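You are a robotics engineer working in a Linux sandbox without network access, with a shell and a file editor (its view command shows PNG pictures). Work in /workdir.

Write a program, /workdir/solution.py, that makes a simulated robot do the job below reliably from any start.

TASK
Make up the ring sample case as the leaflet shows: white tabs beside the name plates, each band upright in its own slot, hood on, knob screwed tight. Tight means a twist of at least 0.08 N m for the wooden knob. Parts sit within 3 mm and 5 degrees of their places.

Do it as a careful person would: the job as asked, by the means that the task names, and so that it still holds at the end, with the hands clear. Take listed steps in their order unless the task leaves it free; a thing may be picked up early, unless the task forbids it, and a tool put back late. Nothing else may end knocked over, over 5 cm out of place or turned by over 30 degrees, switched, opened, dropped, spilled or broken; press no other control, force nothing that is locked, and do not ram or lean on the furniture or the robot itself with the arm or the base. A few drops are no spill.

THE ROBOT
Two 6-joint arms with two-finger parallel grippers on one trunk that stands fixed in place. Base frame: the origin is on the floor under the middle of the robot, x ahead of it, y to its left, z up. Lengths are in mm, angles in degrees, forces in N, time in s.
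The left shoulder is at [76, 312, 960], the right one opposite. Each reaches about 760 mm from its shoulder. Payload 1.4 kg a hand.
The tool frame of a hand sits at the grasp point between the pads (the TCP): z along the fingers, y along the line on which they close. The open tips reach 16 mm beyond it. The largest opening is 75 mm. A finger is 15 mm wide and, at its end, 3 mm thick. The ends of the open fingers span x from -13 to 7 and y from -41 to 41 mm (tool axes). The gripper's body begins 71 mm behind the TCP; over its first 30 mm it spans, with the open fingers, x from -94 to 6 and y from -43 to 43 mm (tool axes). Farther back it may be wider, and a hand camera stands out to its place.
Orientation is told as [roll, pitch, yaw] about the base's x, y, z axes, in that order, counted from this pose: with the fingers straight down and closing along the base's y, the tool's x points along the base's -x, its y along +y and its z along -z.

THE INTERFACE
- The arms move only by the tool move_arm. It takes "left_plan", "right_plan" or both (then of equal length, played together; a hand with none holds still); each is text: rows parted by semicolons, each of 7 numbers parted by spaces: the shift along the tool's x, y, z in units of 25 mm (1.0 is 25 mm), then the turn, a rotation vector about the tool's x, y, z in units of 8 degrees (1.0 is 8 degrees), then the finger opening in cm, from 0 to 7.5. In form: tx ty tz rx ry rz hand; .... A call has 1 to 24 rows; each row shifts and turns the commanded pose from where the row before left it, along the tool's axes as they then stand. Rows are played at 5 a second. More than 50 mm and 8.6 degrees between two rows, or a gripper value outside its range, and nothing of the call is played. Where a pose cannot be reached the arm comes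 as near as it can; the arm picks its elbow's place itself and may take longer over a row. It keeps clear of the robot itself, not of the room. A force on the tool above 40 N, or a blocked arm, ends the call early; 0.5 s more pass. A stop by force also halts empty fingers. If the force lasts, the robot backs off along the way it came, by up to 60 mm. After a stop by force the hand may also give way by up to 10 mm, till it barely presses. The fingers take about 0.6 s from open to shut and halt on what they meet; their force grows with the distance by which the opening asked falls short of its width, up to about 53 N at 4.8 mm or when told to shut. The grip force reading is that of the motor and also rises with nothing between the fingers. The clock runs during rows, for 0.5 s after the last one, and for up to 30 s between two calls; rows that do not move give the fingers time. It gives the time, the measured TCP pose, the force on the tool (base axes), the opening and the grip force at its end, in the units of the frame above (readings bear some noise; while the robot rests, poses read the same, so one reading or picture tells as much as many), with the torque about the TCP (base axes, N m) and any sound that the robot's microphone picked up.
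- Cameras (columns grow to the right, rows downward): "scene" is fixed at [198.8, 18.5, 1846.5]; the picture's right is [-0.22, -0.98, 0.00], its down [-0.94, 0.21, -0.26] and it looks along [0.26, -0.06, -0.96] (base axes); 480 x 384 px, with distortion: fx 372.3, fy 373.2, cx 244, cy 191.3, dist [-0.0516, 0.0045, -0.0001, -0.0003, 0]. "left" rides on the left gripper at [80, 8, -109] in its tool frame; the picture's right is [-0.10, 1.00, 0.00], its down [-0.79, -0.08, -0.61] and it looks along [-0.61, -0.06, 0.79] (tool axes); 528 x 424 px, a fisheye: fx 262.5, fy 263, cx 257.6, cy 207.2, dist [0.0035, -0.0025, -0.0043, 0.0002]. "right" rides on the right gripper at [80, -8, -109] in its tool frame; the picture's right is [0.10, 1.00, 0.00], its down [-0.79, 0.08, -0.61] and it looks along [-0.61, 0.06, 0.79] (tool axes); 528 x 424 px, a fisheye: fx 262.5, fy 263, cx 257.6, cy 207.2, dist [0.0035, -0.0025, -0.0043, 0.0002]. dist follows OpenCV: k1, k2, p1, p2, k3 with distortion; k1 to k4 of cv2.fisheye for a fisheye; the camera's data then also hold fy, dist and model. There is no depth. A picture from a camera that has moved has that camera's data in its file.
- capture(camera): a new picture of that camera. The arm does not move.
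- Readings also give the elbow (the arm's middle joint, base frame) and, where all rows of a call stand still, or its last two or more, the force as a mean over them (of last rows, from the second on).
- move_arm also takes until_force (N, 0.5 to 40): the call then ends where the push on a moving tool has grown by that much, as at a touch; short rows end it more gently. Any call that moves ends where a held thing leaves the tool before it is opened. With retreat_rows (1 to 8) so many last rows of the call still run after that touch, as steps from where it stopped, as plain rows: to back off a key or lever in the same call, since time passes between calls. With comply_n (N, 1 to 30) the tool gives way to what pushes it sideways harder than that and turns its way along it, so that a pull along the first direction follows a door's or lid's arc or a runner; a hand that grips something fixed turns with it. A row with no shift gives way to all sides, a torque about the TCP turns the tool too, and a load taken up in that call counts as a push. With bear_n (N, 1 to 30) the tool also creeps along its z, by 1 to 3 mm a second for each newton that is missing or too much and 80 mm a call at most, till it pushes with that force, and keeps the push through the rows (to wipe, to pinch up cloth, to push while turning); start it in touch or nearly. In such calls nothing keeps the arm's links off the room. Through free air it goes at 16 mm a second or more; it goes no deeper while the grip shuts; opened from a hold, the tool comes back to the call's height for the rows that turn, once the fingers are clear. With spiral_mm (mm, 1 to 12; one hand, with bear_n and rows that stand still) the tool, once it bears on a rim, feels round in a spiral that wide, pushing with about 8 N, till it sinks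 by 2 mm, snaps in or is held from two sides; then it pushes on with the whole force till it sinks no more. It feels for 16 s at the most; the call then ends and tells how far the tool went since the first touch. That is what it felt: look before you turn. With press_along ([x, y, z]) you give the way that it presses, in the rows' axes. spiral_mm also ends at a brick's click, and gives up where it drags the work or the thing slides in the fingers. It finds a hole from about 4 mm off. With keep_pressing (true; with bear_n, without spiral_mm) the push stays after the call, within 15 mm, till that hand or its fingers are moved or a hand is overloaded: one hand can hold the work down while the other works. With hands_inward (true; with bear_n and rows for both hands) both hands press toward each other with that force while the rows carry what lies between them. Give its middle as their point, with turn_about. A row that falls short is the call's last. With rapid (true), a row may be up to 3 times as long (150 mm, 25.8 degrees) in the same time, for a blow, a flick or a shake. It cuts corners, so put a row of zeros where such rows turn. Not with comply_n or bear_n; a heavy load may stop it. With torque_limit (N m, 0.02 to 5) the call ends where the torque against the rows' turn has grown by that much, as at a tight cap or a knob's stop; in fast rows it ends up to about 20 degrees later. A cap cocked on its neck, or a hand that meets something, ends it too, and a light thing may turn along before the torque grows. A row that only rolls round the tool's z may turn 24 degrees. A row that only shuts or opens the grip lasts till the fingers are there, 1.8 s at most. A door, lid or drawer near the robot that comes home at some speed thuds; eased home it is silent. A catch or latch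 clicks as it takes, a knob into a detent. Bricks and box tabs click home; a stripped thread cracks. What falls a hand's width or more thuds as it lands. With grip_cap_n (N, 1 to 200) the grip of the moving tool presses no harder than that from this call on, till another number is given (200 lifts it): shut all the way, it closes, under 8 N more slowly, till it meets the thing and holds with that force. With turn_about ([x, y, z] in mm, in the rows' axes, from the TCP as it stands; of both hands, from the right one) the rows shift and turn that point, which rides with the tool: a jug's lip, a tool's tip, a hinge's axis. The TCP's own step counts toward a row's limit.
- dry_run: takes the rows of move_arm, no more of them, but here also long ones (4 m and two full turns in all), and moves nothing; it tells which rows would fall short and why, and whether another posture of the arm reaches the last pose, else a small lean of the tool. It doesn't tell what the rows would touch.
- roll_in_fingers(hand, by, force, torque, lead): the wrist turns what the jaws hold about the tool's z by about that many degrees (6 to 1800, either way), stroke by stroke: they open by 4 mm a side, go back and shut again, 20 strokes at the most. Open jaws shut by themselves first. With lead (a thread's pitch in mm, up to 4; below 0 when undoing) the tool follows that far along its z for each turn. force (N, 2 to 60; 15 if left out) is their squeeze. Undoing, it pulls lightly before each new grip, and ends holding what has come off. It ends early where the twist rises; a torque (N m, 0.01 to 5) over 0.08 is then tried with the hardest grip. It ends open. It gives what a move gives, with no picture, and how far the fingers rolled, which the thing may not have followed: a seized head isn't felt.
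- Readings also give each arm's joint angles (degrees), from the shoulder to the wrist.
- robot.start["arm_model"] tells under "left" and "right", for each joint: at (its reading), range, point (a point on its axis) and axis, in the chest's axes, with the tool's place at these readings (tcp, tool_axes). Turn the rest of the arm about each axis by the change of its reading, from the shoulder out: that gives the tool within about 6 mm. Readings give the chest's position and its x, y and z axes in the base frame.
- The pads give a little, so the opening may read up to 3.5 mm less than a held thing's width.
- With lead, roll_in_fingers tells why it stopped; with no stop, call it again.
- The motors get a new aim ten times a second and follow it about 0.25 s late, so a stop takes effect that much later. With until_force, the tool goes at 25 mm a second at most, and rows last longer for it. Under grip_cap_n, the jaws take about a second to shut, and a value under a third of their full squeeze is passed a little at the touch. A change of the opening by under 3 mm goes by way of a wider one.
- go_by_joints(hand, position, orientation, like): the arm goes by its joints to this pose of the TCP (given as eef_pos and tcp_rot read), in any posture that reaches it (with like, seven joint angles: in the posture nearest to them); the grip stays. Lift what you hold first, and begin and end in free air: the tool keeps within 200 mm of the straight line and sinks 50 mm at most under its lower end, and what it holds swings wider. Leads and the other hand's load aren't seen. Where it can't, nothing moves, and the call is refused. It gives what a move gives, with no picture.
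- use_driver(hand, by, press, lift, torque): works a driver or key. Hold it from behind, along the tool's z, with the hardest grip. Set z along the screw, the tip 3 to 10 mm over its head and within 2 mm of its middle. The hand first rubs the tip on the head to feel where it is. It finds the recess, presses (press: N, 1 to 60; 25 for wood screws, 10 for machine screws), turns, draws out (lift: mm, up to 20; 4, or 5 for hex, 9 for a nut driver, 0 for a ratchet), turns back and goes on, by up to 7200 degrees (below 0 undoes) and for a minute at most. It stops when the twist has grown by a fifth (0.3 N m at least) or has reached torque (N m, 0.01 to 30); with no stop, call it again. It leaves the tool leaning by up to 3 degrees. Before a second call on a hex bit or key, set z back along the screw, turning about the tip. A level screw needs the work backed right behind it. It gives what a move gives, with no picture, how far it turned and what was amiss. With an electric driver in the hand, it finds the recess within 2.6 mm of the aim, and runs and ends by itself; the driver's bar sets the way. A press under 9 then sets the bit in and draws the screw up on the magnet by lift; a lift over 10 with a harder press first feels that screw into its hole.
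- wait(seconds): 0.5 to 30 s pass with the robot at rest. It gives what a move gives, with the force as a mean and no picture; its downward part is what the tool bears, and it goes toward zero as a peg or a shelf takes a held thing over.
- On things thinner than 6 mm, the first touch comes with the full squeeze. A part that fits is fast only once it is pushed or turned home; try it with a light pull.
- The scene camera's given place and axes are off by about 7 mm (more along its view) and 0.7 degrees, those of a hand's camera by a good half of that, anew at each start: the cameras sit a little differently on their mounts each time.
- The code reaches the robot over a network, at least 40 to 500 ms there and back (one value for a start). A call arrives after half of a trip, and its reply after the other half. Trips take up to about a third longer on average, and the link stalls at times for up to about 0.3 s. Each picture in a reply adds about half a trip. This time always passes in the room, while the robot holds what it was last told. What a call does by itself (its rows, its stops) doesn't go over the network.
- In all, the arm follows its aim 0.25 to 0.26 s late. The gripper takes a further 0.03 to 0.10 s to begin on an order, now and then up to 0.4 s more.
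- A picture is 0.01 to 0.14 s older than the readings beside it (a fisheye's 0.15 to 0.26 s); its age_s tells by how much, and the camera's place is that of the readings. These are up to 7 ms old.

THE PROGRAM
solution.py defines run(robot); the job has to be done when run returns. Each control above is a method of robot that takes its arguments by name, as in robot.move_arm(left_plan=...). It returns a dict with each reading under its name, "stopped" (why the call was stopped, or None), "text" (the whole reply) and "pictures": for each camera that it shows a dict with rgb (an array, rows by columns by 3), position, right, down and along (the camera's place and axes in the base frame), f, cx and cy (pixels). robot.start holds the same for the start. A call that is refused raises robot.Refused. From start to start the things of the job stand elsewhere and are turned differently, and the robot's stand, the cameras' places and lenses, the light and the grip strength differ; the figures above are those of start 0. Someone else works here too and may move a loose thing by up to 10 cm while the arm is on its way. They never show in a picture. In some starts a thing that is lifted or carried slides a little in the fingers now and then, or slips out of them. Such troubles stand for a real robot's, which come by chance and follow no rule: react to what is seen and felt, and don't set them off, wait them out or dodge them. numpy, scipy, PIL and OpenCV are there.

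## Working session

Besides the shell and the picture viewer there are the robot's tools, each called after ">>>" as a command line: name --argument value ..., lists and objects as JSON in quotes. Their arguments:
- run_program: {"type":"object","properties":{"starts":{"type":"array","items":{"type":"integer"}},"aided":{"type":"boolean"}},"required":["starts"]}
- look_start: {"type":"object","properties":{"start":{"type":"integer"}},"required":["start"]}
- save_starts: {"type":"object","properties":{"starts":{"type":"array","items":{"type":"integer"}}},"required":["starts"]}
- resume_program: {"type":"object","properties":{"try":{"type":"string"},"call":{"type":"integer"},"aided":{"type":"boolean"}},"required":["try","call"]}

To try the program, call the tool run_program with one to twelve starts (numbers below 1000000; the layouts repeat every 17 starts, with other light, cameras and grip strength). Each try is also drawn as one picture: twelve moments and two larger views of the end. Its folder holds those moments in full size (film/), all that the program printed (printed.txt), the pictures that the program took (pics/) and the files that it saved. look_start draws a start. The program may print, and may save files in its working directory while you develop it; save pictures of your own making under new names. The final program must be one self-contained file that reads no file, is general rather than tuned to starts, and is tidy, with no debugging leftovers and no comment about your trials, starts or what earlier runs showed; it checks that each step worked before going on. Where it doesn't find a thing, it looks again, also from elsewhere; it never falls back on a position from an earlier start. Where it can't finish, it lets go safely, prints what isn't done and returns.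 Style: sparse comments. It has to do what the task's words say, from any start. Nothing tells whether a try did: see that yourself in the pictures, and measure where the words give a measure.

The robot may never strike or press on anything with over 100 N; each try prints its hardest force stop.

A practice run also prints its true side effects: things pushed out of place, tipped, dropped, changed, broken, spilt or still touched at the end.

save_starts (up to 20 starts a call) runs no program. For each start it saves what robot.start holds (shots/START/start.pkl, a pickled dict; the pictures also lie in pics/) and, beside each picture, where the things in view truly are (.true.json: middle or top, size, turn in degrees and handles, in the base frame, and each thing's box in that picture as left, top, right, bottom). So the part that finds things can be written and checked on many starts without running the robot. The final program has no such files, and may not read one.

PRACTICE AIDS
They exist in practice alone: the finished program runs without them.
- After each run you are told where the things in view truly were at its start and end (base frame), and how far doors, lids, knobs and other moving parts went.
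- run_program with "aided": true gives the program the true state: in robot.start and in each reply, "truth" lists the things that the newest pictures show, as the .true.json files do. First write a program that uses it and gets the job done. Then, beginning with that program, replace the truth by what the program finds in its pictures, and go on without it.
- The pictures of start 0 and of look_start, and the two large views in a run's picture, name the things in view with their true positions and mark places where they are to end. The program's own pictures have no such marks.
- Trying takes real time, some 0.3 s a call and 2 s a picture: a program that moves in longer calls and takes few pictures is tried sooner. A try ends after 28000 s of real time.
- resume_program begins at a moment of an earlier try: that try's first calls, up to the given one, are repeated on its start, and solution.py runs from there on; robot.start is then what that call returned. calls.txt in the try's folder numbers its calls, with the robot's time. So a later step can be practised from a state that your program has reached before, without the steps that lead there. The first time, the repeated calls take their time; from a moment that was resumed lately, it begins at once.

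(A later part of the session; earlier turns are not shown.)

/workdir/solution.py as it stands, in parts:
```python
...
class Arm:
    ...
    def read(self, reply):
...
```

```bash
cd /workdir; cat src/find.py; sh dev/build.sh final; wc solution.py; awk 'length>150' solution.py | wc -l; grep -n "open(\|pickle\|truth\|imwrite\|print(" solution.py; grep -n "#" solution.py | cut -c1-140; python - <<'E'
import ast,re
s=open('solution.py').read();t=ast.parse(s)
names=[n.name for n in ast.walk(t) if isinstance(n,(ast.FunctionDef,ast.ClassDef))]+[x.id for n in t.body if isinstance(n,ast.Assign) for g in n.targets for x in ast.walk(g) if isinstance(x,ast.Name)]
print('unused',[n for n in names if len(re.findall(r'\b'+n+r'\b',s))<2])
E
```

```text
# ---------------------------------------------------------- finding things

def likeness(rgb, standard):
    """How much colours look like the standard ones, from 0 to 1."""
    hue = tint(standard)
    strength = np.linalg.norm(hue, axis=-1)
    off = tint(rgb) - hue
    along = np.sum(off * hue, -1) / strength
    across = np.sum(off ** 2, -1) - along ** 2
    light = np.log((rgb.sum(-1) + 20) / (standard.sum(-1) + 20)) + 0.25
    distance = (along / (0.01 + 0.3 * strength)) ** 2 + across / (0.009 + 0.11 * strength) ** 2 + (light / 0.65) ** 2
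    return 1 / (1 + distance ** 2)


def search(picture, camera, scene, load, stances, span):
    """The best match, as (score, pose), of a body and its load in one of the stances moved level by up to `span` mm."""
    shape = load[0][0].shape
    step = np.clip(shape.radius / 20, 1.5, 4.0)
    half, play = int(shape.radius / step + 7), int(4 + shape.radius / 7)
    count = int(span / step) + half + 2 * play
    x, y = np.meshgrid(*[step * np.arange(-count, count + 1)] * 2, indexing="ij")
    cells = apply(stances[0], shape.middle) + np.stack([x, y, 0 * x], -1)
    rays = apply(inv(camera), cells)
    rays /= np.linalg.norm(rays, axis=2, keepdims=True)
    pixels = picture.project(rays)
    rgb, seen = picture.sample(pixels, cv2.GaussianBlur(picture.rgb, (0, 0), 0.9)), picture.sees(pixels)
    known = cast(scene, rays.reshape(-1, 3), through_glass=False)[1].reshape(x.shape)
    explained = likeness(rgb, PALETTE[known])

    @cache
    def evidence(paint):
        like = likeness(rgb, PALETTE[paint]) * (known == 0) if paint else explained
        return np.float32((1.7 * like - 0.7) * seen)

    def pattern(T, i, j):
        window = rays[i - half:i + half + 1, j - half:j + half + 1].reshape(-1, 3)
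        return cast([(body.shape, inv(camera) @ T @ local) for body, local in load], window, False)[1].reshape(2 * half + 1, -1)

    def match(T, i, j):
        T = shifted(T, (cells[i, j] - apply(T, shape.middle)) * [1, 1, 0])
        paint = pattern(T, i, j)
        away = ndimage.distance_transform_cdt(paint == 0)
        border = ndimage.maximum_filter(paint, 2) != ndimage.minimum_filter(paint, 2)
        paint[(away == 1) | (away > 3) | np.isin(paint % VEILED, SHINY + [PAINT["hollow"]]) | border & (len(load) > 1)] = -1
        score, total, reach = np.zeros((2 * play + 1,) * 2), 1e-6, half + play
        for k, cover in zip(*np.unique(paint[paint >= 0], return_counts=True)):
            around = evidence(k)[i - reach:i + reach + 1, j - reach:j + reach + 1]
            score = score + cv2.matchTemplate(around, np.float32(paint == k), cv2.TM_CCORR) * cover ** -0.65
            total += cover ** 0.35
        di, dj = np.array(np.unravel_index(score.argmax(), score.shape)) - play
        return score.max() / total, shifted(T, [step * di, step * dj, 0]), i + di, j + dj

    cover = np.bincount(pattern(stances[0], count, count).ravel(), minlength=2)[1:]
    own = np.max([evidence(k + 1) for k in np.flatnonzero(cover >= 0.2 * cover.max())], 0) - 0.5 * ~seen
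    size = np.sqrt(np.prod(np.sort(shape.hi - shape.lo)[1:])) / step / 3
    blobs = ndimage.gaussian_filter(own, size) - 0.7 * ndimage.gaussian_filter(own, 2.2 * size)
    blobs[np.hypot(x, y) > span] = -np.inf
    tops = np.argwhere(np.isfinite(blobs) & (blobs == ndimage.maximum_filter(blobs, 8)))
    tops = tops[np.argsort(-blobs[tuple(tops.T)])[:3]]
    found = sorted((match(T, i, j) for i, j in tops for T in stances), key=first)[-3:]
    return max((match(*place) for _, *place in found), key=first)[:2]


def colours_on(picture, scene, shape, T, colour):
    """The picture's colours where a shape, posed in the camera's frame, should show the given one."""
    pixels = picture.project(apply(T, shape.vertices))
    lo, hi = np.clip(pixels.min(0), 0, None), np.clip(pixels.max(0), 0, [picture.width, picture.height])
    grid = np.stack(np.meshgrid(*(np.arange(a, b) for a, b in zip(lo, hi))), -1).reshape(-1, 2)
    grid = grid[picture.sees(grid)]
    rays = picture.rays(grid)
    distance, paint, _ = cast([(shape, T)], rays)
    k = np.flatnonzero(paint == PAINT[colour])
    return picture.sample(grid[k[cast(scene, rays[k])[0] > distance[k] - 0.5]])
  2259  13978 114574 solution.py
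0
2128:                print("Trying again:", mishap)
2258:        print("Stopped: %s. Not done: %s." % (trouble, ", ".join(part.name for part in job.todo)))
12:# ---------------------------------------------------------------- geometry
94:# -------------------------------------------------------------- kinematics
95:# Joint vectors here have the same sense on both arms: slew, shoulder, elbow,
96:# wrist pitch, wrist lean, wrist roll.
143:# ---------------------------------------------------------------- pictures
224:# ----------------------------------------------------------------- gripper
225:# Outline of a finger as its camera sees it: tool x, distance from the pad, tool z.
317:# ------------------------------------------------------- colours and shapes
318:# Colours hold for pictures that are balanced on the table's colour.
518:# ------------------------------------------------------------------- parts
519:# A part's frame has z up as the part stands in the case, and y across its thin side.
520:# The case's x runs from the plate slots along the pockets.
612:# ------------------------------------------------------------- world model
783:# -------------------------------------------------------------------- arms
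1051:# ---------------------------------------------------------- finding things
1126:# ------------------------------------------------------------ fallen parts
1226:        if self.shape is KNOB:  # its stem counts only where it stands out from its head
1309:# ------------------------------------------------------------------- bench
1526:# ---------------------------------------------------------------- planning
1527:# Points on the hand, in tool axes, with the room that each needs; a finger's y counts from its pad.
1730:# ----------------------------------------------------------------- the job
1746:    # Getting about
1798:    # Finding things
1914:    # Moving parts
2035:        # The camera sees a plate edge on, so its place along the slot is also told by where it was blocked.
2157:    # The knob
2225:    # The whole
unused ['run']
```

```bash
cd /workdir; wc -l solution.py; md5sum solution.py; python -c "import ast;ast.parse(open('solution.py').read());print('ok')"; grep -n "open(\|pickle\|truth\|print(" solution.py | head -20
```

```text
2259 solution.py
83aea0a7c2e2b52f66cb46b8ac25e14b  solution.py
ok
2128:                print("Trying again:", mishap)
2258:        print("Stopped: %s. Not done: %s." % (trouble, ", ".join(part.name for part in job.todo)))
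```

>>> run_program --starts '[195,196,197,198,199,200,201,202,203,204,205,206]'

```text
start 195: the program ran to its end; ended at 1526 s after 822 calls; force stops 0; side effects: none; picture: runs/045_start195/film.png
truly, at the start (base frame, mm): wooden case base middle [395.0, 105.0, 750.0], turned 74.0 degrees; blue velvet bar middle [383.0, 442.0, 750.0], turned -88.0 degrees; rose gold name plate middle [525.0, -198.0, 760.0], turned -94.0 degrees; narrow rose gold band middle [491.0, 357.0, 756.0], turned -86.0 degrees; medium rose gold band middle [571.0, 421.0, 756.0], turned -86.0 degrees; wide rose gold band middle [537.0, 302.0, 756.0], turned -86.0 degrees; red velvet bar middle [297.0, 443.0, 750.0], turned 72.0 degrees; yellow gold name plate middle [532.0, -102.0, 760.0], turned -94.0 degrees; narrow yellow gold band middle [579.0, 305.0, 756.0], turned -86.0 degrees; medium yellow gold band middle [533.0, 360.0, 756.0], turned -86.0 degrees; wide yellow gold band middle [487.0, 415.0, 756.0], turned -86.0 degrees; green velvet bar middle [381.0, 302.0, 750.0], turned -96.0 degrees; white gold name plate middle [528.0, -150.0, 760.0], turned -94.0 degrees; narrow white gold band middle [529.0, 418.0, 756.0], turned -86.0 degrees; medium white gold band middle [495.0, 299.0, 756.0], turned -86.0 degrees; wide white gold band middle [575.0, 363.0, 756.0], turned -86.0 degrees
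truly, at the end (base frame, mm): wooden case base middle [395.0, 105.0, 750.0], turned 74.0 degrees; blue velvet bar middle [446.0, 111.0, 762.0], turned 74.0 degrees; rose gold name plate middle [423.0, 29.0, 766.0], turned -106.0 degrees; narrow rose gold band middle [434.0, 73.0, 774.0], turned -16.0 degrees; medium rose gold band middle [447.0, 111.0, 774.0], turned -16.0 degrees; wide rose gold band middle [457.0, 149.0, 774.0], turned -16.0 degrees; red velvet bar middle [400.0, 124.0, 762.0], turned 74.0 degrees; yellow gold name plate middle [378.0, 42.0, 766.0], turned -106.0 degrees; narrow yellow gold band middle [390.0, 85.0, 773.0], turned 165.0 degrees; wide yellow gold band middle [412.0, 162.0, 773.0], turned -16.0 degrees; green velvet bar middle [354.0, 136.0, 762.0], turned 74.0 degrees; white gold name plate middle [332.0, 55.0, 766.0], turned -106.0 degrees; narrow white gold band middle [344.0, 97.0, 773.0], turned -16.0 degrees; medium white gold band middle [355.0, 135.0, 774.0], turned -15.0 degrees; wide white gold band middle [366.0, 174.0, 774.0], turned -16.0 degrees; clear hood middle [395.0, 105.0, 780.0], turned 74.0 degrees
Trying again: the red bar was not where it had been
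Trying again: the knob was hard to see

start 196: the program ran to its end; ended at 1447 s after 790 calls; force stops 0; side effects: none; picture: runs/045_start196/film.png
truly, at the start (base frame, mm): wooden case base middle [393.0, -49.0, 750.0], turned -167.0 degrees; blue velvet bar middle [412.0, 232.0, 750.0], turned 46.0 degrees; rose gold name plate middle [553.0, -383.0, 760.0], turned -79.0 degrees; medium rose gold band middle [584.0, 235.0, 756.0], turned -82.0 degrees; wide rose gold band middle [560.0, 114.0, 756.0], turned -82.0 degrees; red velvet bar middle [366.0, 99.0, 750.0], turned -4.0 degrees; yellow gold name plate middle [535.0, -288.0, 760.0], turned -79.0 degrees; medium yellow gold band middle [551.0, 171.0, 756.0], turned -82.0 degrees; wide yellow gold band middle [501.0, 223.0, 756.0], turned -82.0 degrees; green velvet bar middle [443.0, 425.0, 750.0], turned -56.0 degrees; white gold name plate middle [544.0, -336.0, 760.0], turned -79.0 degrees; medium white gold band middle [518.0, 108.0, 756.0], turned -82.0 degrees; wide white gold band middle [593.0, 178.0, 756.0], turned -82.0 degrees; clear hood middle [397.0, -296.0, 768.0], turned -85.0 degrees; wooden knob middle [601.0, 31.0, 752.0], turned 137.0 degrees; slotted strip middle [544.0, -336.0, 747.0], turned -79.0 degrees
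truly, at the end (base frame, mm): wooden case base middle [393.0, -49.0, 750.0], turned -168.0 degrees; blue velvet bar middle [365.0, -6.0, 762.0], turned -168.0 degrees; rose gold name plate middle [446.0, 11.0, 766.0], turned 12.0 degrees; narrow rose gold band middle [404.0, 2.0, 773.0], turned -78.0 degrees; medium rose gold band middle [365.0, -7.0, 774.0], turned 103.0 degrees; wide rose gold band middle [326.0, -14.0, 774.0], turned -78.0 degrees; red velvet bar middle [374.0, -52.0, 762.0], turned -168.0 degrees; yellow gold name plate middle [456.0, -35.0, 766.0], turned -168.0 degrees; medium yellow gold band middle [374.0, -53.0, 774.0], turned -78.0 degrees; wide yellow gold band middle [334.0, -60.0, 774.0], turned -77.0 degrees; green velvet bar middle [384.0, -98.0, 762.0], turned -168.0 degrees; white gold name plate middle [467.0, -81.0, 766.0], turned 12.0 degrees; narrow white gold band middle [423.0, -90.0, 774.0], turned -78.0 degrees; medium white gold band middle [384.0, -97.0, 773.0], turned -78.0 degrees; wide white gold band middle [345.0, -107.0, 774.0], turned -78.0 degrees; clear hood middle [393.0, -49.0, 780.0], turned 12.0 degrees
Trying again: the red bar was not where it had been

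start 197: the program ran to its end; ended at 1730 s after 914 calls; force stops 0; side effects: none; picture: runs/045_start197/film.png
truly, at the start (base frame, mm): wooden case base middle [408.0, -3.0, 750.0], turned 162.0 degrees; blue velvet bar middle [361.0, 175.0, 750.0], turned 172.0 degrees; rose gold name plate middle [608.0, -277.0, 760.0], turned -92.0 degrees; medium rose gold band middle [589.0, 315.0, 756.0], turned -86.0 degrees; wide rose gold band middle [555.0, 197.0, 756.0], turned -86.0 degrees; red velvet bar middle [326.0, 300.0, 750.0], turned 57.0 degrees; yellow gold name plate middle [612.0, -181.0, 760.0], turned -92.0 degrees; medium yellow gold band middle [551.0, 255.0, 756.0], turned -86.0 degrees; wide yellow gold band middle [505.0, 310.0, 756.0], turned -86.0 degrees; green velvet bar middle [567.0, -65.0, 750.0], turned 94.0 degrees; white gold name plate middle [610.0, -229.0, 760.0], turned -92.0 degrees; medium white gold band middle [513.0, 194.0, 756.0], turned -86.0 degrees; wide white gold band middle [593.0, 258.0, 756.0], turned -86.0 degrees; clear hood middle [380.0, -282.0, 768.0], turned -107.0 degrees; wooden knob middle [523.0, -214.0, 752.0], turned -154.0 degrees; slotted strip middle [610.0, -229.0, 747.0], turned -92.0 degrees
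truly, at the end (base frame, mm): wooden case base middle [408.0, -3.0, 750.0], turned 161.0 degrees; blue velvet bar middle [405.0, 49.0, 762.0], turned 161.0 degrees; rose gold name plate middle [485.0, 21.0, 766.0], turned 161.0 degrees; narrow rose gold band middle [442.0, 35.0, 773.0], turned -109.0 degrees; medium rose gold band middle [405.0, 49.0, 774.0], turned -109.0 degrees; wide rose gold band middle [367.0, 62.0, 774.0], turned -109.0 degrees; red velvet bar middle [390.0, 4.0, 762.0], turned 161.0 degrees; yellow gold name plate middle [470.0, -24.0, 766.0], turned 161.0 degrees; narrow yellow gold band middle [427.0, -9.0, 774.0], turned 71.0 degrees; medium yellow gold band middle [389.0, 4.0, 774.0], turned -108.0 degrees; wide yellow gold band middle [351.0, 16.0, 774.0], turned -109.0 degrees; green velvet bar middle [375.0, -40.0, 762.0], turned 162.0 degrees; white gold name plate middle [455.0, -68.0, 766.0], turned 161.0 degrees; narrow white gold band middle [412.0, -53.0, 774.0], turned -108.0 degrees; medium white gold band middle [375.0, -40.0, 773.0], turned -109.0 degrees; wide white gold band middle [337.0, -28.0, 774.0], turned 71.0 degrees
Trying again: the hand did not come to rest at the white gold plate
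Trying again: the hand did not come to rest at the medium rose gold band

start 198: the program ran to its end; ended at 1539 s after 841 calls; force stops 0; side effects: none; picture: runs/045_start198/film.png
truly, at the start (base frame, mm): wooden case base middle [417.0, 71.0, 750.0], turned -99.0 degrees; blue velvet bar middle [373.0, 305.0, 750.0], turned -90.0 degrees; rose gold name plate middle [542.0, -231.0, 760.0], turned -104.0 degrees; narrow rose gold band middle [504.0, 286.0, 756.0], turned -88.0 degrees; medium rose gold band middle [586.0, 347.0, 756.0], turned -88.0 degrees; wide rose gold band middle [548.0, 230.0, 756.0], turned -88.0 degrees; red velvet bar middle [313.0, 266.0, 750.0], turned -88.0 degrees; yellow gold name plate middle [565.0, -138.0, 760.0], turned -104.0 degrees; medium yellow gold band middle [546.0, 288.0, 756.0], turned -88.0 degrees; wide yellow gold band middle [502.0, 344.0, 756.0], turned -88.0 degrees; green velvet bar middle [429.0, 288.0, 750.0], turned 95.0 degrees; white gold name plate middle [554.0, -184.0, 760.0], turned -104.0 degrees; narrow white gold band middle [544.0, 346.0, 756.0], turned -88.0 degrees; medium white gold band middle [506.0, 228.0, 756.0], turned -88.0 degrees; wide white gold band middle [588.0, 289.0, 756.0], turned -88.0 degrees; clear hood middle [393.0, -207.0, 768.0], turned -108.0 degrees
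truly, at the end (base frame, mm): wooden case base middle [417.0, 71.0, 750.0], turned -99.0 degrees; blue velvet bar middle [368.0, 59.0, 762.0], turned -99.0 degrees; rose gold name plate middle [381.0, 142.0, 766.0], turned -100.0 degrees; narrow rose gold band middle [376.0, 98.0, 773.0], turned -10.0 degrees; medium rose gold band middle [369.0, 58.0, 774.0], turned -9.0 degrees; wide rose gold band middle [363.0, 19.0, 773.0], turned 170.0 degrees; red velvet bar middle [414.0, 51.0, 762.0], turned -99.0 degrees; yellow gold name plate middle [427.0, 135.0, 766.0], turned -100.0 degrees; medium yellow gold band middle [415.0, 51.0, 774.0], turned 170.0 degrees; wide yellow gold band middle [409.0, 12.0, 773.0], turned -9.0 degrees; green velvet bar middle [460.0, 45.0, 762.0], turned -99.0 degrees; white gold name plate middle [474.0, 127.0, 766.0], turned -99.0 degrees; medium white gold band middle [461.0, 45.0, 774.0], turned -9.0 degrees; wide white gold band middle [453.0, 6.0, 774.0], turned -10.0 degrees; clear hood middle [417.0, 71.0, 780.0], turned 80.0 degrees; wooden knob middle [417.0, 71.0, 812.0], turned 68.0 degrees
Trying again: the green bar was not where it had been
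Trying again: the fingers felt 5.6 mm instead of the wide white gold band
Trying again: the knob was hard to see

start 199: the program ran to its end; ended at 1485 s after 763 calls; force stops 0; side effects: none; picture: runs/045_start199/film.png
truly, at the start (base frame, mm): wooden case base middle [440.0, -23.0, 750.0], turned 164.0 degrees; blue velvet bar middle [331.0, 240.0, 750.0], turned -90.0 degrees; rose gold name plate middle [479.0, -332.0, 760.0], turned -124.0 degrees; narrow rose gold band middle [400.0, 241.0, 756.0], turned -96.0 degrees; medium rose gold band middle [490.0, 290.0, 756.0], turned -96.0 degrees; wide rose gold band middle [436.0, 179.0, 756.0], turned -96.0 degrees; red velvet bar middle [259.0, 176.0, 750.0], turned 95.0 degrees; yellow gold name plate middle [533.0, -253.0, 760.0], turned -124.0 degrees; medium yellow gold band middle [442.0, 236.0, 756.0], turned -96.0 degrees; wide yellow gold band middle [406.0, 298.0, 756.0], turned -96.0 degrees; green velvet bar middle [250.0, 31.0, 750.0], turned -85.0 degrees; white gold name plate middle [506.0, -292.0, 760.0], turned -124.0 degrees; medium white gold band middle [395.0, 183.0, 756.0], turned -96.0 degrees; wide white gold band middle [484.0, 232.0, 756.0], turned -96.0 degrees; clear hood middle [303.0, -300.0, 768.0], turned -95.0 degrees; wooden knob middle [540.0, -181.0, 752.0], turned -5.0 degrees
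truly, at the end (base frame, mm): wooden case base middle [440.0, -22.0, 750.0], turned 164.0 degrees; blue velvet bar middle [434.0, 29.0, 762.0], turned 164.0 degrees; rose gold name plate middle [516.0, 5.0, 766.0], turned 164.0 degrees; narrow rose gold band middle [472.0, 17.0, 773.0], turned -106.0 degrees; medium rose gold band middle [434.0, 29.0, 774.0], turned -107.0 degrees; wide rose gold band middle [396.0, 40.0, 774.0], turned -107.0 degrees; red velvet bar middle [421.0, -17.0, 762.0], turned 163.0 degrees; yellow gold name plate middle [502.0, -40.0, 766.0], turned 164.0 degrees; narrow yellow gold band middle [459.0, -27.0, 773.0], turned -107.0 degrees; medium yellow gold band middle [421.0, -16.0, 773.0], turned -106.0 degrees; wide yellow gold band middle [382.0, -6.0, 774.0], turned -107.0 degrees; green velvet bar middle [408.0, -62.0, 762.0], turned 163.0 degrees; white gold name plate middle [489.0, -86.0, 766.0], turned 164.0 degrees; narrow white gold band middle [446.0, -73.0, 773.0], turned -107.0 degrees; medium white gold band middle [407.0, -62.0, 774.0], turned -107.0 degrees; wide white gold band middle [369.0, -50.0, 774.0], turned -107.0 degrees

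start 200: the program ran to its end; ended at 1586 s after 827 calls; force stops 0; side effects: none; picture: runs/045_start200/film.png
truly, at the start (base frame, mm): wooden case base middle [438.0, -14.0, 750.0], turned -89.0 degrees; blue velvet bar middle [376.0, 375.0, 750.0], turned 10.0 degrees; rose gold name plate middle [459.0, -357.0, 760.0], turned -105.0 degrees; narrow rose gold band middle [440.0, 192.0, 756.0], turned -87.0 degrees; medium rose gold band middle [522.0, 254.0, 756.0], turned -87.0 degrees; wide rose gold band middle [485.0, 136.0, 756.0], turned -87.0 degrees; red velvet bar middle [275.0, 245.0, 750.0], turned 156.0 degrees; yellow gold name plate middle [484.0, -264.0, 760.0], turned -105.0 degrees; narrow yellow gold band middle [527.0, 138.0, 756.0], turned -87.0 degrees; medium yellow gold band middle [482.0, 194.0, 756.0], turned -87.0 degrees; wide yellow gold band middle [438.0, 250.0, 756.0], turned -87.0 degrees; green velvet bar middle [378.0, 209.0, 750.0], turned -95.0 degrees; white gold name plate middle [472.0, -310.0, 760.0], turned -105.0 degrees; narrow white gold band middle [480.0, 252.0, 756.0], turned -87.0 degrees; medium white gold band middle [443.0, 134.0, 756.0], turned -87.0 degrees; wide white gold band middle [524.0, 196.0, 756.0], turned -87.0 degrees
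truly, at the end (base frame, mm): wooden case base middle [439.0, -14.0, 750.0], turned -89.0 degrees; blue velvet bar middle [392.0, -33.0, 762.0], turned -88.0 degrees; rose gold name plate middle [390.0, 50.0, 766.0], turned 91.0 degrees; narrow rose gold band middle [391.0, 7.0, 773.0], turned 2.0 degrees; medium rose gold band middle [392.0, -33.0, 773.0], turned 2.0 degrees; wide rose gold band middle [394.0, -73.0, 774.0], turned 2.0 degrees; red velvet bar middle [438.0, -32.0, 762.0], turned -89.0 degrees; yellow gold name plate middle [437.0, 52.0, 766.0], turned -89.0 degrees; narrow yellow gold band middle [437.0, 8.0, 773.0], turned 1.0 degrees; medium yellow gold band middle [439.0, -32.0, 774.0], turned 2.0 degrees; wide yellow gold band middle [438.0, -72.0, 773.0], turned 1.0 degrees; green velvet bar middle [486.0, -31.0, 762.0], turned -89.0 degrees; white gold name plate middle [484.0, 53.0, 766.0], turned -89.0 degrees; narrow white gold band middle [485.0, 9.0, 774.0], turned 1.0 degrees; medium white gold band middle [486.0, -31.0, 774.0], turned 1.0 degrees; wide white gold band middle [487.0, -71.0, 773.0], turned 1.0 degrees

start 201: the program ran to its end; ended at 1534 s after 800 calls; force stops 0; side effects: none; picture: runs/045_start201/film.png
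truly, at the start (base frame, mm): wooden case base middle [401.0, -3.0, 750.0], turned -180.0 degrees; blue velvet bar middle [258.0, 62.0, 750.0], turned 88.0 degrees; rose gold name plate middle [480.0, -310.0, 760.0], turned -86.0 degrees; narrow rose gold band middle [415.0, 236.0, 756.0], turned -92.0 degrees; medium rose gold band middle [501.0, 290.0, 756.0], turned -92.0 degrees; wide rose gold band middle [455.0, 176.0, 756.0], turned -92.0 degrees; red velvet bar middle [249.0, 348.0, 750.0], turned -176.0 degrees; yellow gold name plate middle [472.0, -215.0, 760.0], turned -86.0 degrees; medium yellow gold band middle [457.0, 234.0, 756.0], turned -92.0 degrees; wide yellow gold band middle [417.0, 294.0, 756.0], turned -92.0 degrees; green velvet bar middle [317.0, 241.0, 750.0], turned -90.0 degrees; white gold name plate middle [476.0, -262.0, 760.0], turned -86.0 degrees; narrow white gold band middle [459.0, 292.0, 756.0], turned -92.0 degrees; medium white gold band middle [413.0, 178.0, 756.0], turned -92.0 degrees; wide white gold band middle [499.0, 232.0, 756.0], turned -92.0 degrees; clear hood middle [293.0, -314.0, 768.0], turned -75.0 degrees
truly, at the end (base frame, mm): wooden case base middle [402.0, -3.0, 750.0], turned -180.0 degrees; blue velvet bar middle [382.0, 45.0, 762.0], turned 180.0 degrees; rose gold name plate middle [467.0, 44.0, 766.0], turned 0.0 degrees; narrow rose gold band middle [422.0, 45.0, 773.0], turned -90.0 degrees; medium rose gold band middle [382.0, 44.0, 774.0], turned -90.0 degrees; wide rose gold band middle [342.0, 44.0, 774.0], turned -90.0 degrees; red velvet bar middle [382.0, -2.0, 762.0], turned 180.0 degrees; yellow gold name plate middle [466.0, -3.0, 766.0], turned 0.0 degrees; narrow yellow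 gold band middle [422.0, -2.0, 773.0], turned -90.0 degrees; medium yellow gold band middle [382.0, -2.0, 774.0], turned -90.0 degrees; wide yellow gold band middle [342.0, -3.0, 774.0], turned -90.0 degrees; green velvet bar middle [383.0, -49.0, 762.0], turned 180.0 degrees; white gold name plate middle [466.0, -50.0, 766.0], turned 0.0 degrees; narrow white gold band middle [423.0, -49.0, 774.0], turned -90.0 degrees; medium white gold band middle [382.0, -49.0, 774.0], turned -90.0 degrees; wide white gold band middle [342.0, -50.0, 773.0], turned -90.0 degrees

start 202: the program ran to its end; ended at 1341 s after 714 calls; force stops 0; side effects: none; picture: runs/045_start202/film.png
truly, at the start (base frame, mm): wooden case base middle [359.0, -68.0, 750.0], turned 146.0 degrees; blue velvet bar middle [523.0, -73.0, 750.0], turned 89.0 degrees; rose gold name plate middle [490.0, -411.0, 760.0], turned -117.0 degrees; narrow rose gold band middle [454.0, 176.0, 756.0], turned -92.0 degrees; medium rose gold band middle [540.0, 230.0, 756.0], turned -92.0 degrees; wide rose gold band middle [493.0, 116.0, 756.0], turned -92.0 degrees; red velvet bar middle [304.0, 259.0, 750.0], turned 167.0 degrees; yellow gold name plate middle [534.0, -326.0, 760.0], turned -117.0 degrees; medium yellow gold band middle [496.0, 174.0, 756.0], turned -92.0 degrees; wide yellow gold band middle [456.0, 234.0, 756.0], turned -92.0 degrees; green velvet bar middle [379.0, 140.0, 750.0], turned -94.0 degrees; white gold name plate middle [512.0, -368.0, 760.0], turned -117.0 degrees; medium white gold band middle [451.0, 118.0, 756.0], turned -92.0 degrees; wide white gold band middle [538.0, 173.0, 756.0], turned -92.0 degrees; clear hood middle [339.0, -305.0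, 768.0], turned -90.0 degrees; wooden knob middle [459.0, -261.0, 752.0], turned -80.0 degrees
truly, at the end (base frame, mm): wooden case base middle [359.0, -68.0, 750.0], turned 146.0 degrees; blue velvet bar middle [369.0, -18.0, 762.0], turned 146.0 degrees; rose gold name plate middle [440.0, -66.0, 766.0], turned -34.0 degrees; narrow rose gold band middle [402.0, -40.0, 774.0], turned 56.0 degrees; medium rose gold band middle [369.0, -17.0, 774.0], turned 56.0 degrees; wide rose gold band middle [336.0, 5.0, 774.0], turned 56.0 degrees; red velvet bar middle [343.0, -57.0, 762.0], turned 146.0 degrees; yellow gold name plate middle [413.0, -105.0, 766.0], turned 146.0 degrees; narrow yellow gold band middle [375.0, -79.0, 774.0], turned -124.0 degrees; medium yellow gold band middle [342.0, -57.0, 774.0], turned -124.0 degrees; wide yellow gold band middle [309.0, -35.0, 774.0], turned -125.0 degrees; green velvet bar middle [317.0, -95.0, 762.0], turned 146.0 degrees; white gold name plate middle [386.0, -144.0, 766.0], turned 145.0 degrees; narrow white gold band middle [349.0, -118.0, 773.0], turned -124.0 degrees; medium white gold band middle [316.0, -95.0, 773.0], turned -124.0 degrees; wide white gold band middle [284.0, -71.0, 774.0], turned 56.0 degrees
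Trying again: the blue bar was not where it had been

start 203: the program ran to its end; ended at 2155 s after 1110 calls; force stops 0; side effects: none; picture: runs/045_start203/film.png
truly, at the start (base frame, mm): wooden case base middle [451.0, 38.0, 750.0], turned -6.0 degrees; blue velvet bar middle [338.0, 395.0, 750.0], turned 107.0 degrees; rose gold name plate middle [495.0, -318.0, 760.0], turned -84.0 degrees; narrow rose gold band middle [448.0, 248.0, 756.0], turned -88.0 degrees; medium rose gold band middle [530.0, 308.0, 756.0], turned -88.0 degrees; wide rose gold band middle [492.0, 191.0, 756.0], turned -88.0 degrees; red velvet bar middle [239.0, 240.0, 750.0], turned 95.0 degrees; yellow gold name plate middle [485.0, -223.0, 760.0], turned -84.0 degrees; medium yellow gold band middle [490.0, 249.0, 756.0], turned -88.0 degrees; wide yellow gold band middle [446.0, 306.0, 756.0], turned -88.0 degrees; green velvet bar middle [335.0, 211.0, 750.0], turned 150.0 degrees; white gold name plate middle [490.0, -270.0, 760.0], turned -84.0 degrees; medium white gold band middle [450.0, 190.0, 756.0], turned -88.0 degrees; wide white gold band middle [532.0, 250.0, 756.0], turned -88.0 degrees; clear hood middle [342.0, -238.0, 768.0], turned -84.0 degrees; wooden knob middle [467.0, -138.0, 752.0], turned -104.0 degrees
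truly, at the end (base frame, mm): wooden case base middle [452.0, 38.0, 750.0], turned -6.0 degrees; blue velvet bar middle [465.0, -12.0, 762.0], turned -6.0 degrees; rose gold name plate middle [382.0, -3.0, 766.0], turned -6.0 degrees; narrow rose gold band middle [425.0, -9.0, 773.0], turned -96.0 degrees; medium rose gold band middle [465.0, -11.0, 773.0], turned -96.0 degrees; wide rose gold band middle [504.0, -17.0, 774.0], turned -96.0 degrees; red velvet bar middle [471.0, 35.0, 762.0], turned -6.0 degrees; yellow gold name plate middle [387.0, 44.0, 766.0], turned -6.0 degrees; narrow yellow gold band middle [432.0, 38.0, 773.0], turned 85.0 degrees; medium yellow gold band middle [471.0, 36.0, 774.0], turned -95.0 degrees; wide yellow gold band middle [511.0, 31.0, 774.0], turned -95.0 degrees; green velvet bar middle [476.0, 82.0, 762.0], turned -6.0 degrees; white gold name plate middle [392.0, 91.0, 766.0], turned 174.0 degrees; narrow white gold band middle [437.0, 85.0, 774.0], turned -96.0 degrees; medium white gold band middle [476.0, 81.0, 773.0], turned -96.0 degrees; wide white gold band middle [516.0, 78.0, 773.0], turned -96.0 degrees
Trying again: the fingers felt 7.0 mm instead of the medium rose gold band
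Trying again: the fingers felt 5.6 mm instead of the wide white gold band

start 204: the program ran to its end; ended at 1866 s after 937 calls; force stops 0; side effects: none; picture: runs/045_start204/film.png
truly, at the start (base frame, mm): wooden case base middle [467.0, 6.0, 750.0], turned -86.0 degrees; blue velvet bar middle [401.0, 269.0, 750.0], turned -102.0 degrees; rose gold name plate middle [579.0, -316.0, 760.0], turned -91.0 degrees; medium rose gold band middle [601.0, 366.0, 756.0], turned -100.0 degrees; wide rose gold band middle [539.0, 259.0, 756.0], turned -100.0 degrees; red velvet bar middle [342.0, 375.0, 750.0], turned -89.0 degrees; yellow gold name plate middle [581.0, -220.0, 760.0], turned -91.0 degrees; medium yellow gold band middle [550.0, 316.0, 756.0], turned -100.0 degrees; wide yellow gold band middle [518.0, 380.0, 756.0], turned -100.0 degrees; green velvet bar middle [750.0, 341.0, 750.0], turned 106.0 degrees; white gold name plate middle [580.0, -268.0, 760.0], turned -91.0 degrees; medium white gold band middle [498.0, 266.0, 756.0], turned -100.0 degrees; wide white gold band middle [591.0, 309.0, 756.0], turned -100.0 degrees; clear hood middle [430.0, -240.0, 768.0], turned -104.0 degrees; wooden knob middle [560.0, -156.0, 752.0], turned -70.0 degrees; pink box middle [408.0, -510.0, 752.0], turned -96.0 degrees
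truly, at the end (base frame, mm): wooden case base middle [467.0, 6.0, 750.0], turned -87.0 degrees; blue velvet bar middle [421.0, -15.0, 762.0], turned -86.0 degrees; rose gold name plate middle [415.0, 68.0, 766.0], turned -86.0 degrees; narrow rose gold band middle [419.0, 25.0, 774.0], turned 3.0 degrees; medium rose gold band middle [420.0, -15.0, 773.0], turned 4.0 degrees; wide rose gold band middle [422.0, -56.0, 774.0], turned 4.0 degrees; red velvet bar middle [469.0, -14.0, 762.0], turned -87.0 degrees; yellow gold name plate middle [462.0, 71.0, 766.0], turned -87.0 degrees; narrow yellow gold band middle [467.0, 27.0, 774.0], turned 3.0 degrees; medium yellow gold band middle [468.0, -14.0, 773.0], turned 3.0 degrees; wide yellow gold band middle [471.0, -54.0, 774.0], turned -176.0 degrees; green velvet bar middle [516.0, -10.0, 762.0], turned -86.0 degrees; white gold name plate middle [510.0, 74.0, 766.0], turned -86.0 degrees; narrow white gold band middle [514.0, 30.0, 774.0], turned 3.0 degrees; medium white gold band middle [515.0, -11.0, 774.0], turned 3.0 degrees; wide white gold band middle [518.0, -50.0, 774.0], turned 3.0 degrees

start 205: the program ran to its end; ended at 1961 s after 968 calls; force stops 0; side effects: none; picture: runs/045_start205/film.png
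truly, at the start (base frame, mm): wooden case base middle [486.0, -14.0, 750.0], turned -80.0 degrees; blue velvet bar middle [372.0, 229.0, 750.0], turned 73.0 degrees; rose gold name plate middle [571.0, -374.0, 760.0], turned -86.0 degrees; medium rose gold band middle [576.0, 259.0, 756.0], turned -89.0 degrees; wide rose gold band middle [536.0, 143.0, 756.0], turned -89.0 degrees; red velvet bar middle [279.0, 161.0, 750.0], turned 90.0 degrees; yellow gold name plate middle [565.0, -278.0, 760.0], turned -86.0 degrees; medium yellow gold band middle [535.0, 201.0, 756.0], turned -89.0 degrees; wide yellow gold band middle [492.0, 258.0, 756.0], turned -89.0 degrees; green velvet bar middle [714.0, 243.0, 750.0], turned 136.0 degrees; white gold name plate middle [568.0, -326.0, 760.0], turned -86.0 degrees; medium white gold band middle [494.0, 142.0, 756.0], turned -89.0 degrees; wide white gold band middle [577.0, 201.0, 756.0], turned -89.0 degrees; clear hood middle [388.0, -296.0, 768.0], turned -74.0 degrees; wooden knob middle [556.0, -173.0, 752.0], turned 130.0 degrees; slotted strip middle [568.0, -326.0, 747.0], turned -86.0 degrees
truly, at the end (base frame, mm): wooden case base middle [487.0, -14.0, 750.0], turned -80.0 degrees; blue velvet bar middle [444.0, -40.0, 762.0], turned -80.0 degrees; rose gold name plate middle [430.0, 42.0, 766.0], turned 99.0 degrees; narrow rose gold band middle [437.0, 0.0, 774.0], turned 10.0 degrees; medium rose gold band middle [444.0, -40.0, 774.0], turned -170.0 degrees; wide rose gold band middle [451.0, -79.0, 774.0], turned 10.0 degrees; red velvet bar middle [490.0, -32.0, 762.0], turned -81.0 degrees; yellow gold name plate middle [476.0, 50.0, 766.0], turned 99.0 degrees; narrow yellow gold band middle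 [483.0, 7.0, 774.0], turned -171.0 degrees; medium yellow gold band middle [489.0, -32.0, 774.0], turned 9.0 degrees; wide yellow gold band middle [497.0, -72.0, 774.0], turned 10.0 degrees; green velvet bar middle [536.0, -25.0, 762.0], turned -81.0 degrees; white gold name plate middle [523.0, 58.0, 766.0], turned 100.0 degrees; narrow white gold band middle [528.0, 15.0, 774.0], turned 9.0 degrees; medium white gold band middle [536.0, -24.0, 774.0], turned 9.0 degrees; wide white gold band middle [542.0, -64.0, 774.0], turned -169.0 degrees
truly, parts that move: mailer left inner wall turns from 90 (shut) to 0 (open) degrees: 0 at the start, 0 to 0 on the way, 0 at the end
Trying again: the blue bar slipped out of the fingers
Trying again: the wide rose gold band slipped out of the fingers

start 206: the program ran to its end; ended at 1596 s after 798 calls; force stops 0; side effects: none; picture: runs/045_start206/film.png
truly, at the start (base frame, mm): wooden case base middle [279.0, 8.0, 750.0], turned 178.0 degrees; blue velvet bar middle [244.0, 193.0, 750.0], turned -86.0 degrees; rose gold name plate middle [450.0, -237.0, 760.0], turned -74.0 degrees; narrow rose gold band middle [406.0, 245.0, 756.0], turned -96.0 degrees; medium rose gold band middle [496.0, 294.0, 756.0], turned -96.0 degrees; wide rose gold band middle [442.0, 183.0, 756.0], turned -96.0 degrees; red velvet bar middle [299.0, 351.0, 750.0], turned -77.0 degrees; yellow gold name plate middle [424.0, -145.0, 760.0], turned -74.0 degrees; medium yellow gold band middle [448.0, 241.0, 756.0], turned -96.0 degrees; wide yellow gold band middle [412.0, 303.0, 756.0], turned -96.0 degrees; green velvet bar middle [323.0, 176.0, 750.0], turned -89.0 degrees; white gold name plate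 middle [437.0, -191.0, 760.0], turned -74.0 degrees; narrow white gold band middle [454.0, 299.0, 756.0], turned -96.0 degrees; medium white gold band middle [400.0, 188.0, 756.0], turned -96.0 degrees; wide white gold band middle [490.0, 236.0, 756.0], turned -96.0 degrees; clear hood middle [264.0, -227.0, 768.0], turned -82.0 degrees
truly, at the end (base frame, mm): wooden case base middle [279.0, 9.0, 750.0], turned 178.0 degrees; blue velvet bar middle [261.0, 56.0, 762.0], turned 178.0 degrees; rose gold name plate middle [346.0, 54.0, 766.0], turned -2.0 degrees; narrow rose gold band middle [301.0, 54.0, 774.0], turned -93.0 degrees; medium rose gold band middle [261.0, 56.0, 774.0], turned -93.0 degrees; wide rose gold band middle [221.0, 57.0, 773.0], turned -92.0 degrees; red velvet bar middle [259.0, 10.0, 762.0], turned 178.0 degrees; yellow gold name plate middle [343.0, 6.0, 766.0], turned -2.0 degrees; narrow yellow gold band middle [299.0, 9.0, 774.0], turned -92.0 degrees; medium yellow gold band middle [259.0, 11.0, 774.0], turned -93.0 degrees; wide yellow gold band middle [219.0, 10.0, 774.0], turned -92.0 degrees; green velvet bar middle [258.0, -38.0, 762.0], turned 178.0 degrees; white gold name plate middle [342.0, -40.0, 766.0], turned -2.0 degrees; narrow white gold band middle [297.0, -39.0, 774.0], turned -92.0 degrees; medium white gold band middle [258.0, -37.0, 774.0], turned -92.0 degrees; wide white gold band middle [218.0, -37.0, 773.0], turned -92.0 degrees
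```

```bash
cd /workdir; ls runs/045_start195 runs/045_start195/film; for s in 195 196 197 198 199 200 201 202 203 204 205 206; do echo "== $s"; cat runs/045_start$s/printed.txt | cut -c1-200; ls runs/045_start$s/pics/*.png | tail -2; done; cat dev/mm.py
```

```text
runs/045_start195:
calls.txt
film
film.png
pics
printed.txt
solution.py

runs/045_start195/film:
00_0s.png
01_52s.png
02_93s.png
03_155s.png
04_248s.png
05_347s.png
06_544s.png
07_712s.png
08_877s.png
09_1082s.png
10_1263s.png
11_1526s.png
== 195
Trying again: the red bar was not where it had been
Trying again: the knob was hard to see
runs/045_start195/pics/869_left.png
runs/045_start195/pics/883_left.png
== 196
Trying again: the red bar was not where it had been
runs/045_start196/pics/838_left.png
runs/045_start196/pics/851_left.png
== 197
Trying again: the hand did not come to rest at the white gold plate
Trying again: the hand did not come to rest at the medium rose gold band
runs/045_start197/pics/965_right.png
runs/045_start197/pics/977_right.png
== 198
Trying again: the green bar was not where it had been
Trying again: the fingers felt 5.6 mm instead of the wide white gold band
Trying again: the knob was hard to see
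runs/045_start198/pics/890_left.png
runs/045_start198/pics/902_left.png
== 199
runs/045_start199/pics/808_right.png
runs/045_start199/pics/821_right.png
== 200
runs/045_start200/pics/874_right.png
runs/045_start200/pics/887_right.png
== 201
runs/045_start201/pics/848_right.png
runs/045_start201/pics/860_right.png
== 202
Trying again: the blue bar was not where it had been
runs/045_start202/pics/758_right.png
runs/045_start202/pics/772_right.png
== 203
Trying again: the fingers felt 7.0 mm instead of the medium rose gold band
Trying again: the fingers felt 5.6 mm instead of the wide white gold band
runs/045_start203/pics/967_right.png
runs/045_start203/pics/985_right.png
== 204
runs/045_start204/pics/984_right.png
runs/045_start204/pics/998_right.png
== 205
Trying again: the blue bar slipped out of the fingers
Trying again: the wide rose gold band slipped out of the fingers
runs/045_start205/pics/977_right.png
runs/045_start205/pics/989_right.png
== 206
runs/045_start206/pics/845_right.png
runs/045_start206/pics/858_right.png
import sys,cv2,numpy as np,os
# usage: mm.py out cols scale [crop=x0,y0,x1,y1] [rot] files
out=sys.argv[1];cols=int(sys.argv[2]);sc=float(sys.argv[3]);fs=sys.argv[4:]
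crop=None;rot=False
while fs[0].startswith('crop=') or fs[0]=='rot':
    if fs[0]=='rot': rot=True
    else: crop=[int(v) for v in fs[0][5:].split(',')]
    fs=fs[1:]
ims=[]
for f in fs:
    im=cv2.imread(f)
    if crop: im=im[crop[1]:crop[3],crop[0]:crop[2]]
    if rot: im=im[::-1,::-1]
    im=cv2.resize(im,None,fx=sc,fy=sc,interpolation=cv2.INTER_CUBIC if sc>=1 else cv2.INTER_AREA)
    cv2.putText(im,os.path.basename(f)[:-4],(5,15),0,0.5,(0,255,255),1)
    ims.append(im)
H=max(i.shape[0] for i in ims);W=max(i.shape[1] for i in ims)
ims=[np.pad(i,((0,H-i.shape[0]),(0,W-i.shape[1]),(0,0))) for i in ims]
while len(ims)%cols: ims.append(ims[0]*0)
cv2.imwrite(out,np.vstack([np.hstack(ims[i:i+cols]) for i in range(0,len(ims),cols)]))
```

View /workdir/runs/045_start195/film.png

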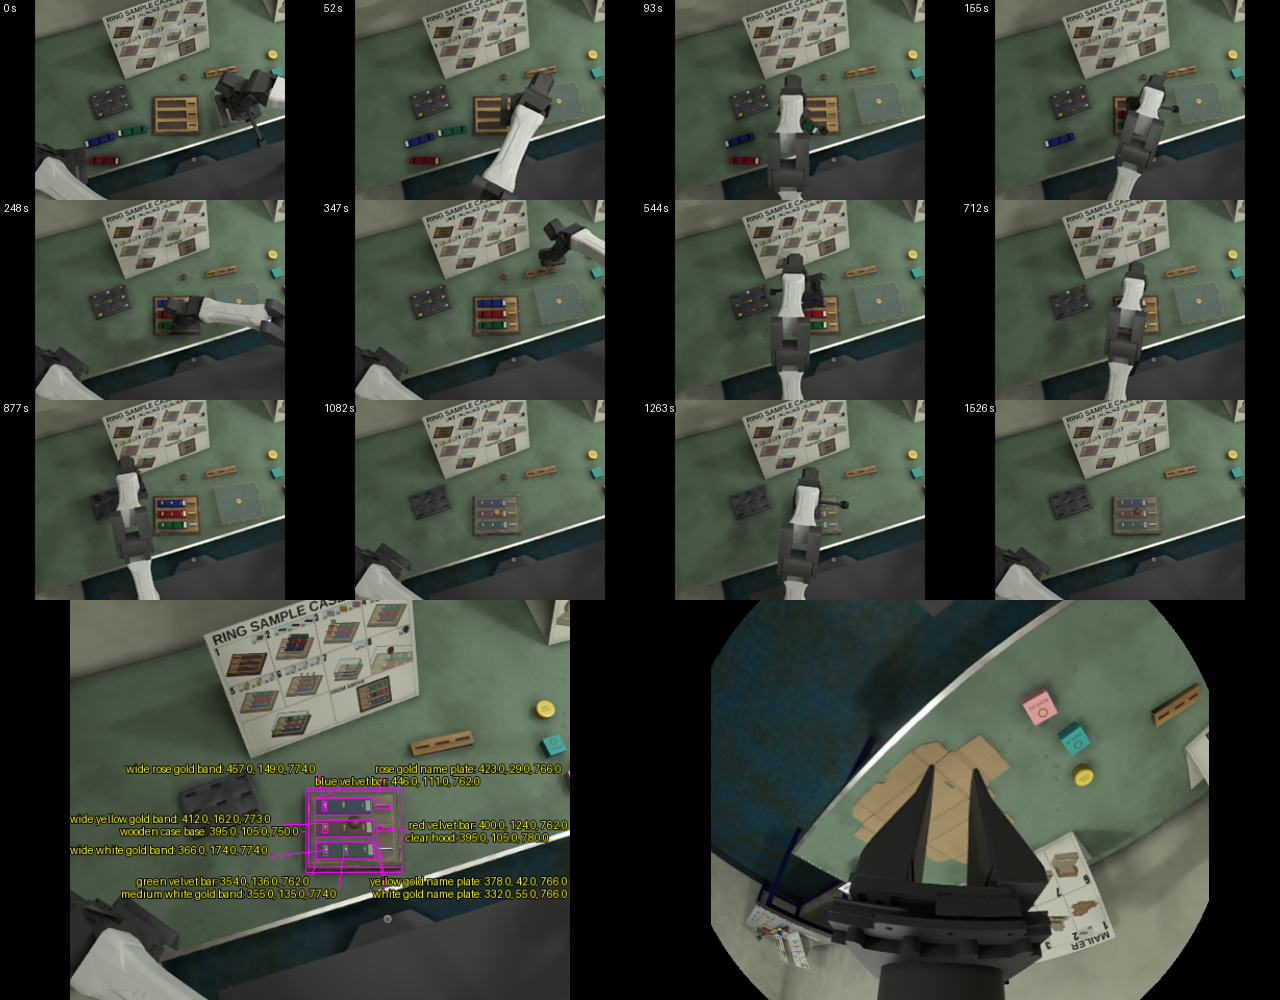

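```bash
cd /workdir/dev; L=""; F=""; for s in 195 196 197 198 199 200 201 202 203 204 205 206; do f=$(ls ../runs/045_start$s/pics/*.png | awk -F/ '{split($NF,a,"_"); print a[1]+0, $0}' | sort -n | tail -1 | cut -d' ' -f2); cp $f /tmp/e$s.png; L="$L /tmp/e$s.png"; g=$(ls ../runs/045_start$s/film/11_*); cp $g /tmp/f$s.png; F="$F /tmp/f$s.png"; done; python mm.py /tmp/ends.png 4 0.8 $L; python mm.py /tmp/ends2.png 4 0.8 $F; for s in 195 196 197 198 199 200 201 202 203 204 205 206; do echo "== $s"; tail -22 ../runs/045_start$s/calls.txt | cut -c1-150 | head -0; done; tail -30 ../runs/045_start195/calls.txt | cut -c1-220
```

```text
== 195
== 196
== 197
== 198
== 199
== 200
== 201
== 202
== 203
== 204
== 205
== 206
793 1479.5 s move_arm
794 1480.3 s go_by_joints
795 1480.4 s capture
796 1482.7 s move_arm
797 1485.2 s move_arm
798 1488.2 s move_arm
799 1489.4 s wait
800 1490.5 s wait
801 1491.7 s wait
802 1492.8 s wait
803 1494.0 s move_arm
804 1496.7 s move_arm
805 1497.5 s go_by_joints
806 1497.7 s capture
807 1499.9 s move_arm
808 1501.1 s move_arm
809 1502.3 s move_arm
810 1503.7 s move_arm
811 1506.2 s move_arm
812 1509.2 s move_arm
813 1510.3 s wait
814 1511.5 s wait
815 1512.6 s wait
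816 1513.7 s wait
817 1515.0 s move_arm
818 1517.6 s move_arm
819 1518.5 s go_by_joints
820 1518.6 s capture
821 1522.0 s move_arm
822 1526.2 s move_arm
```

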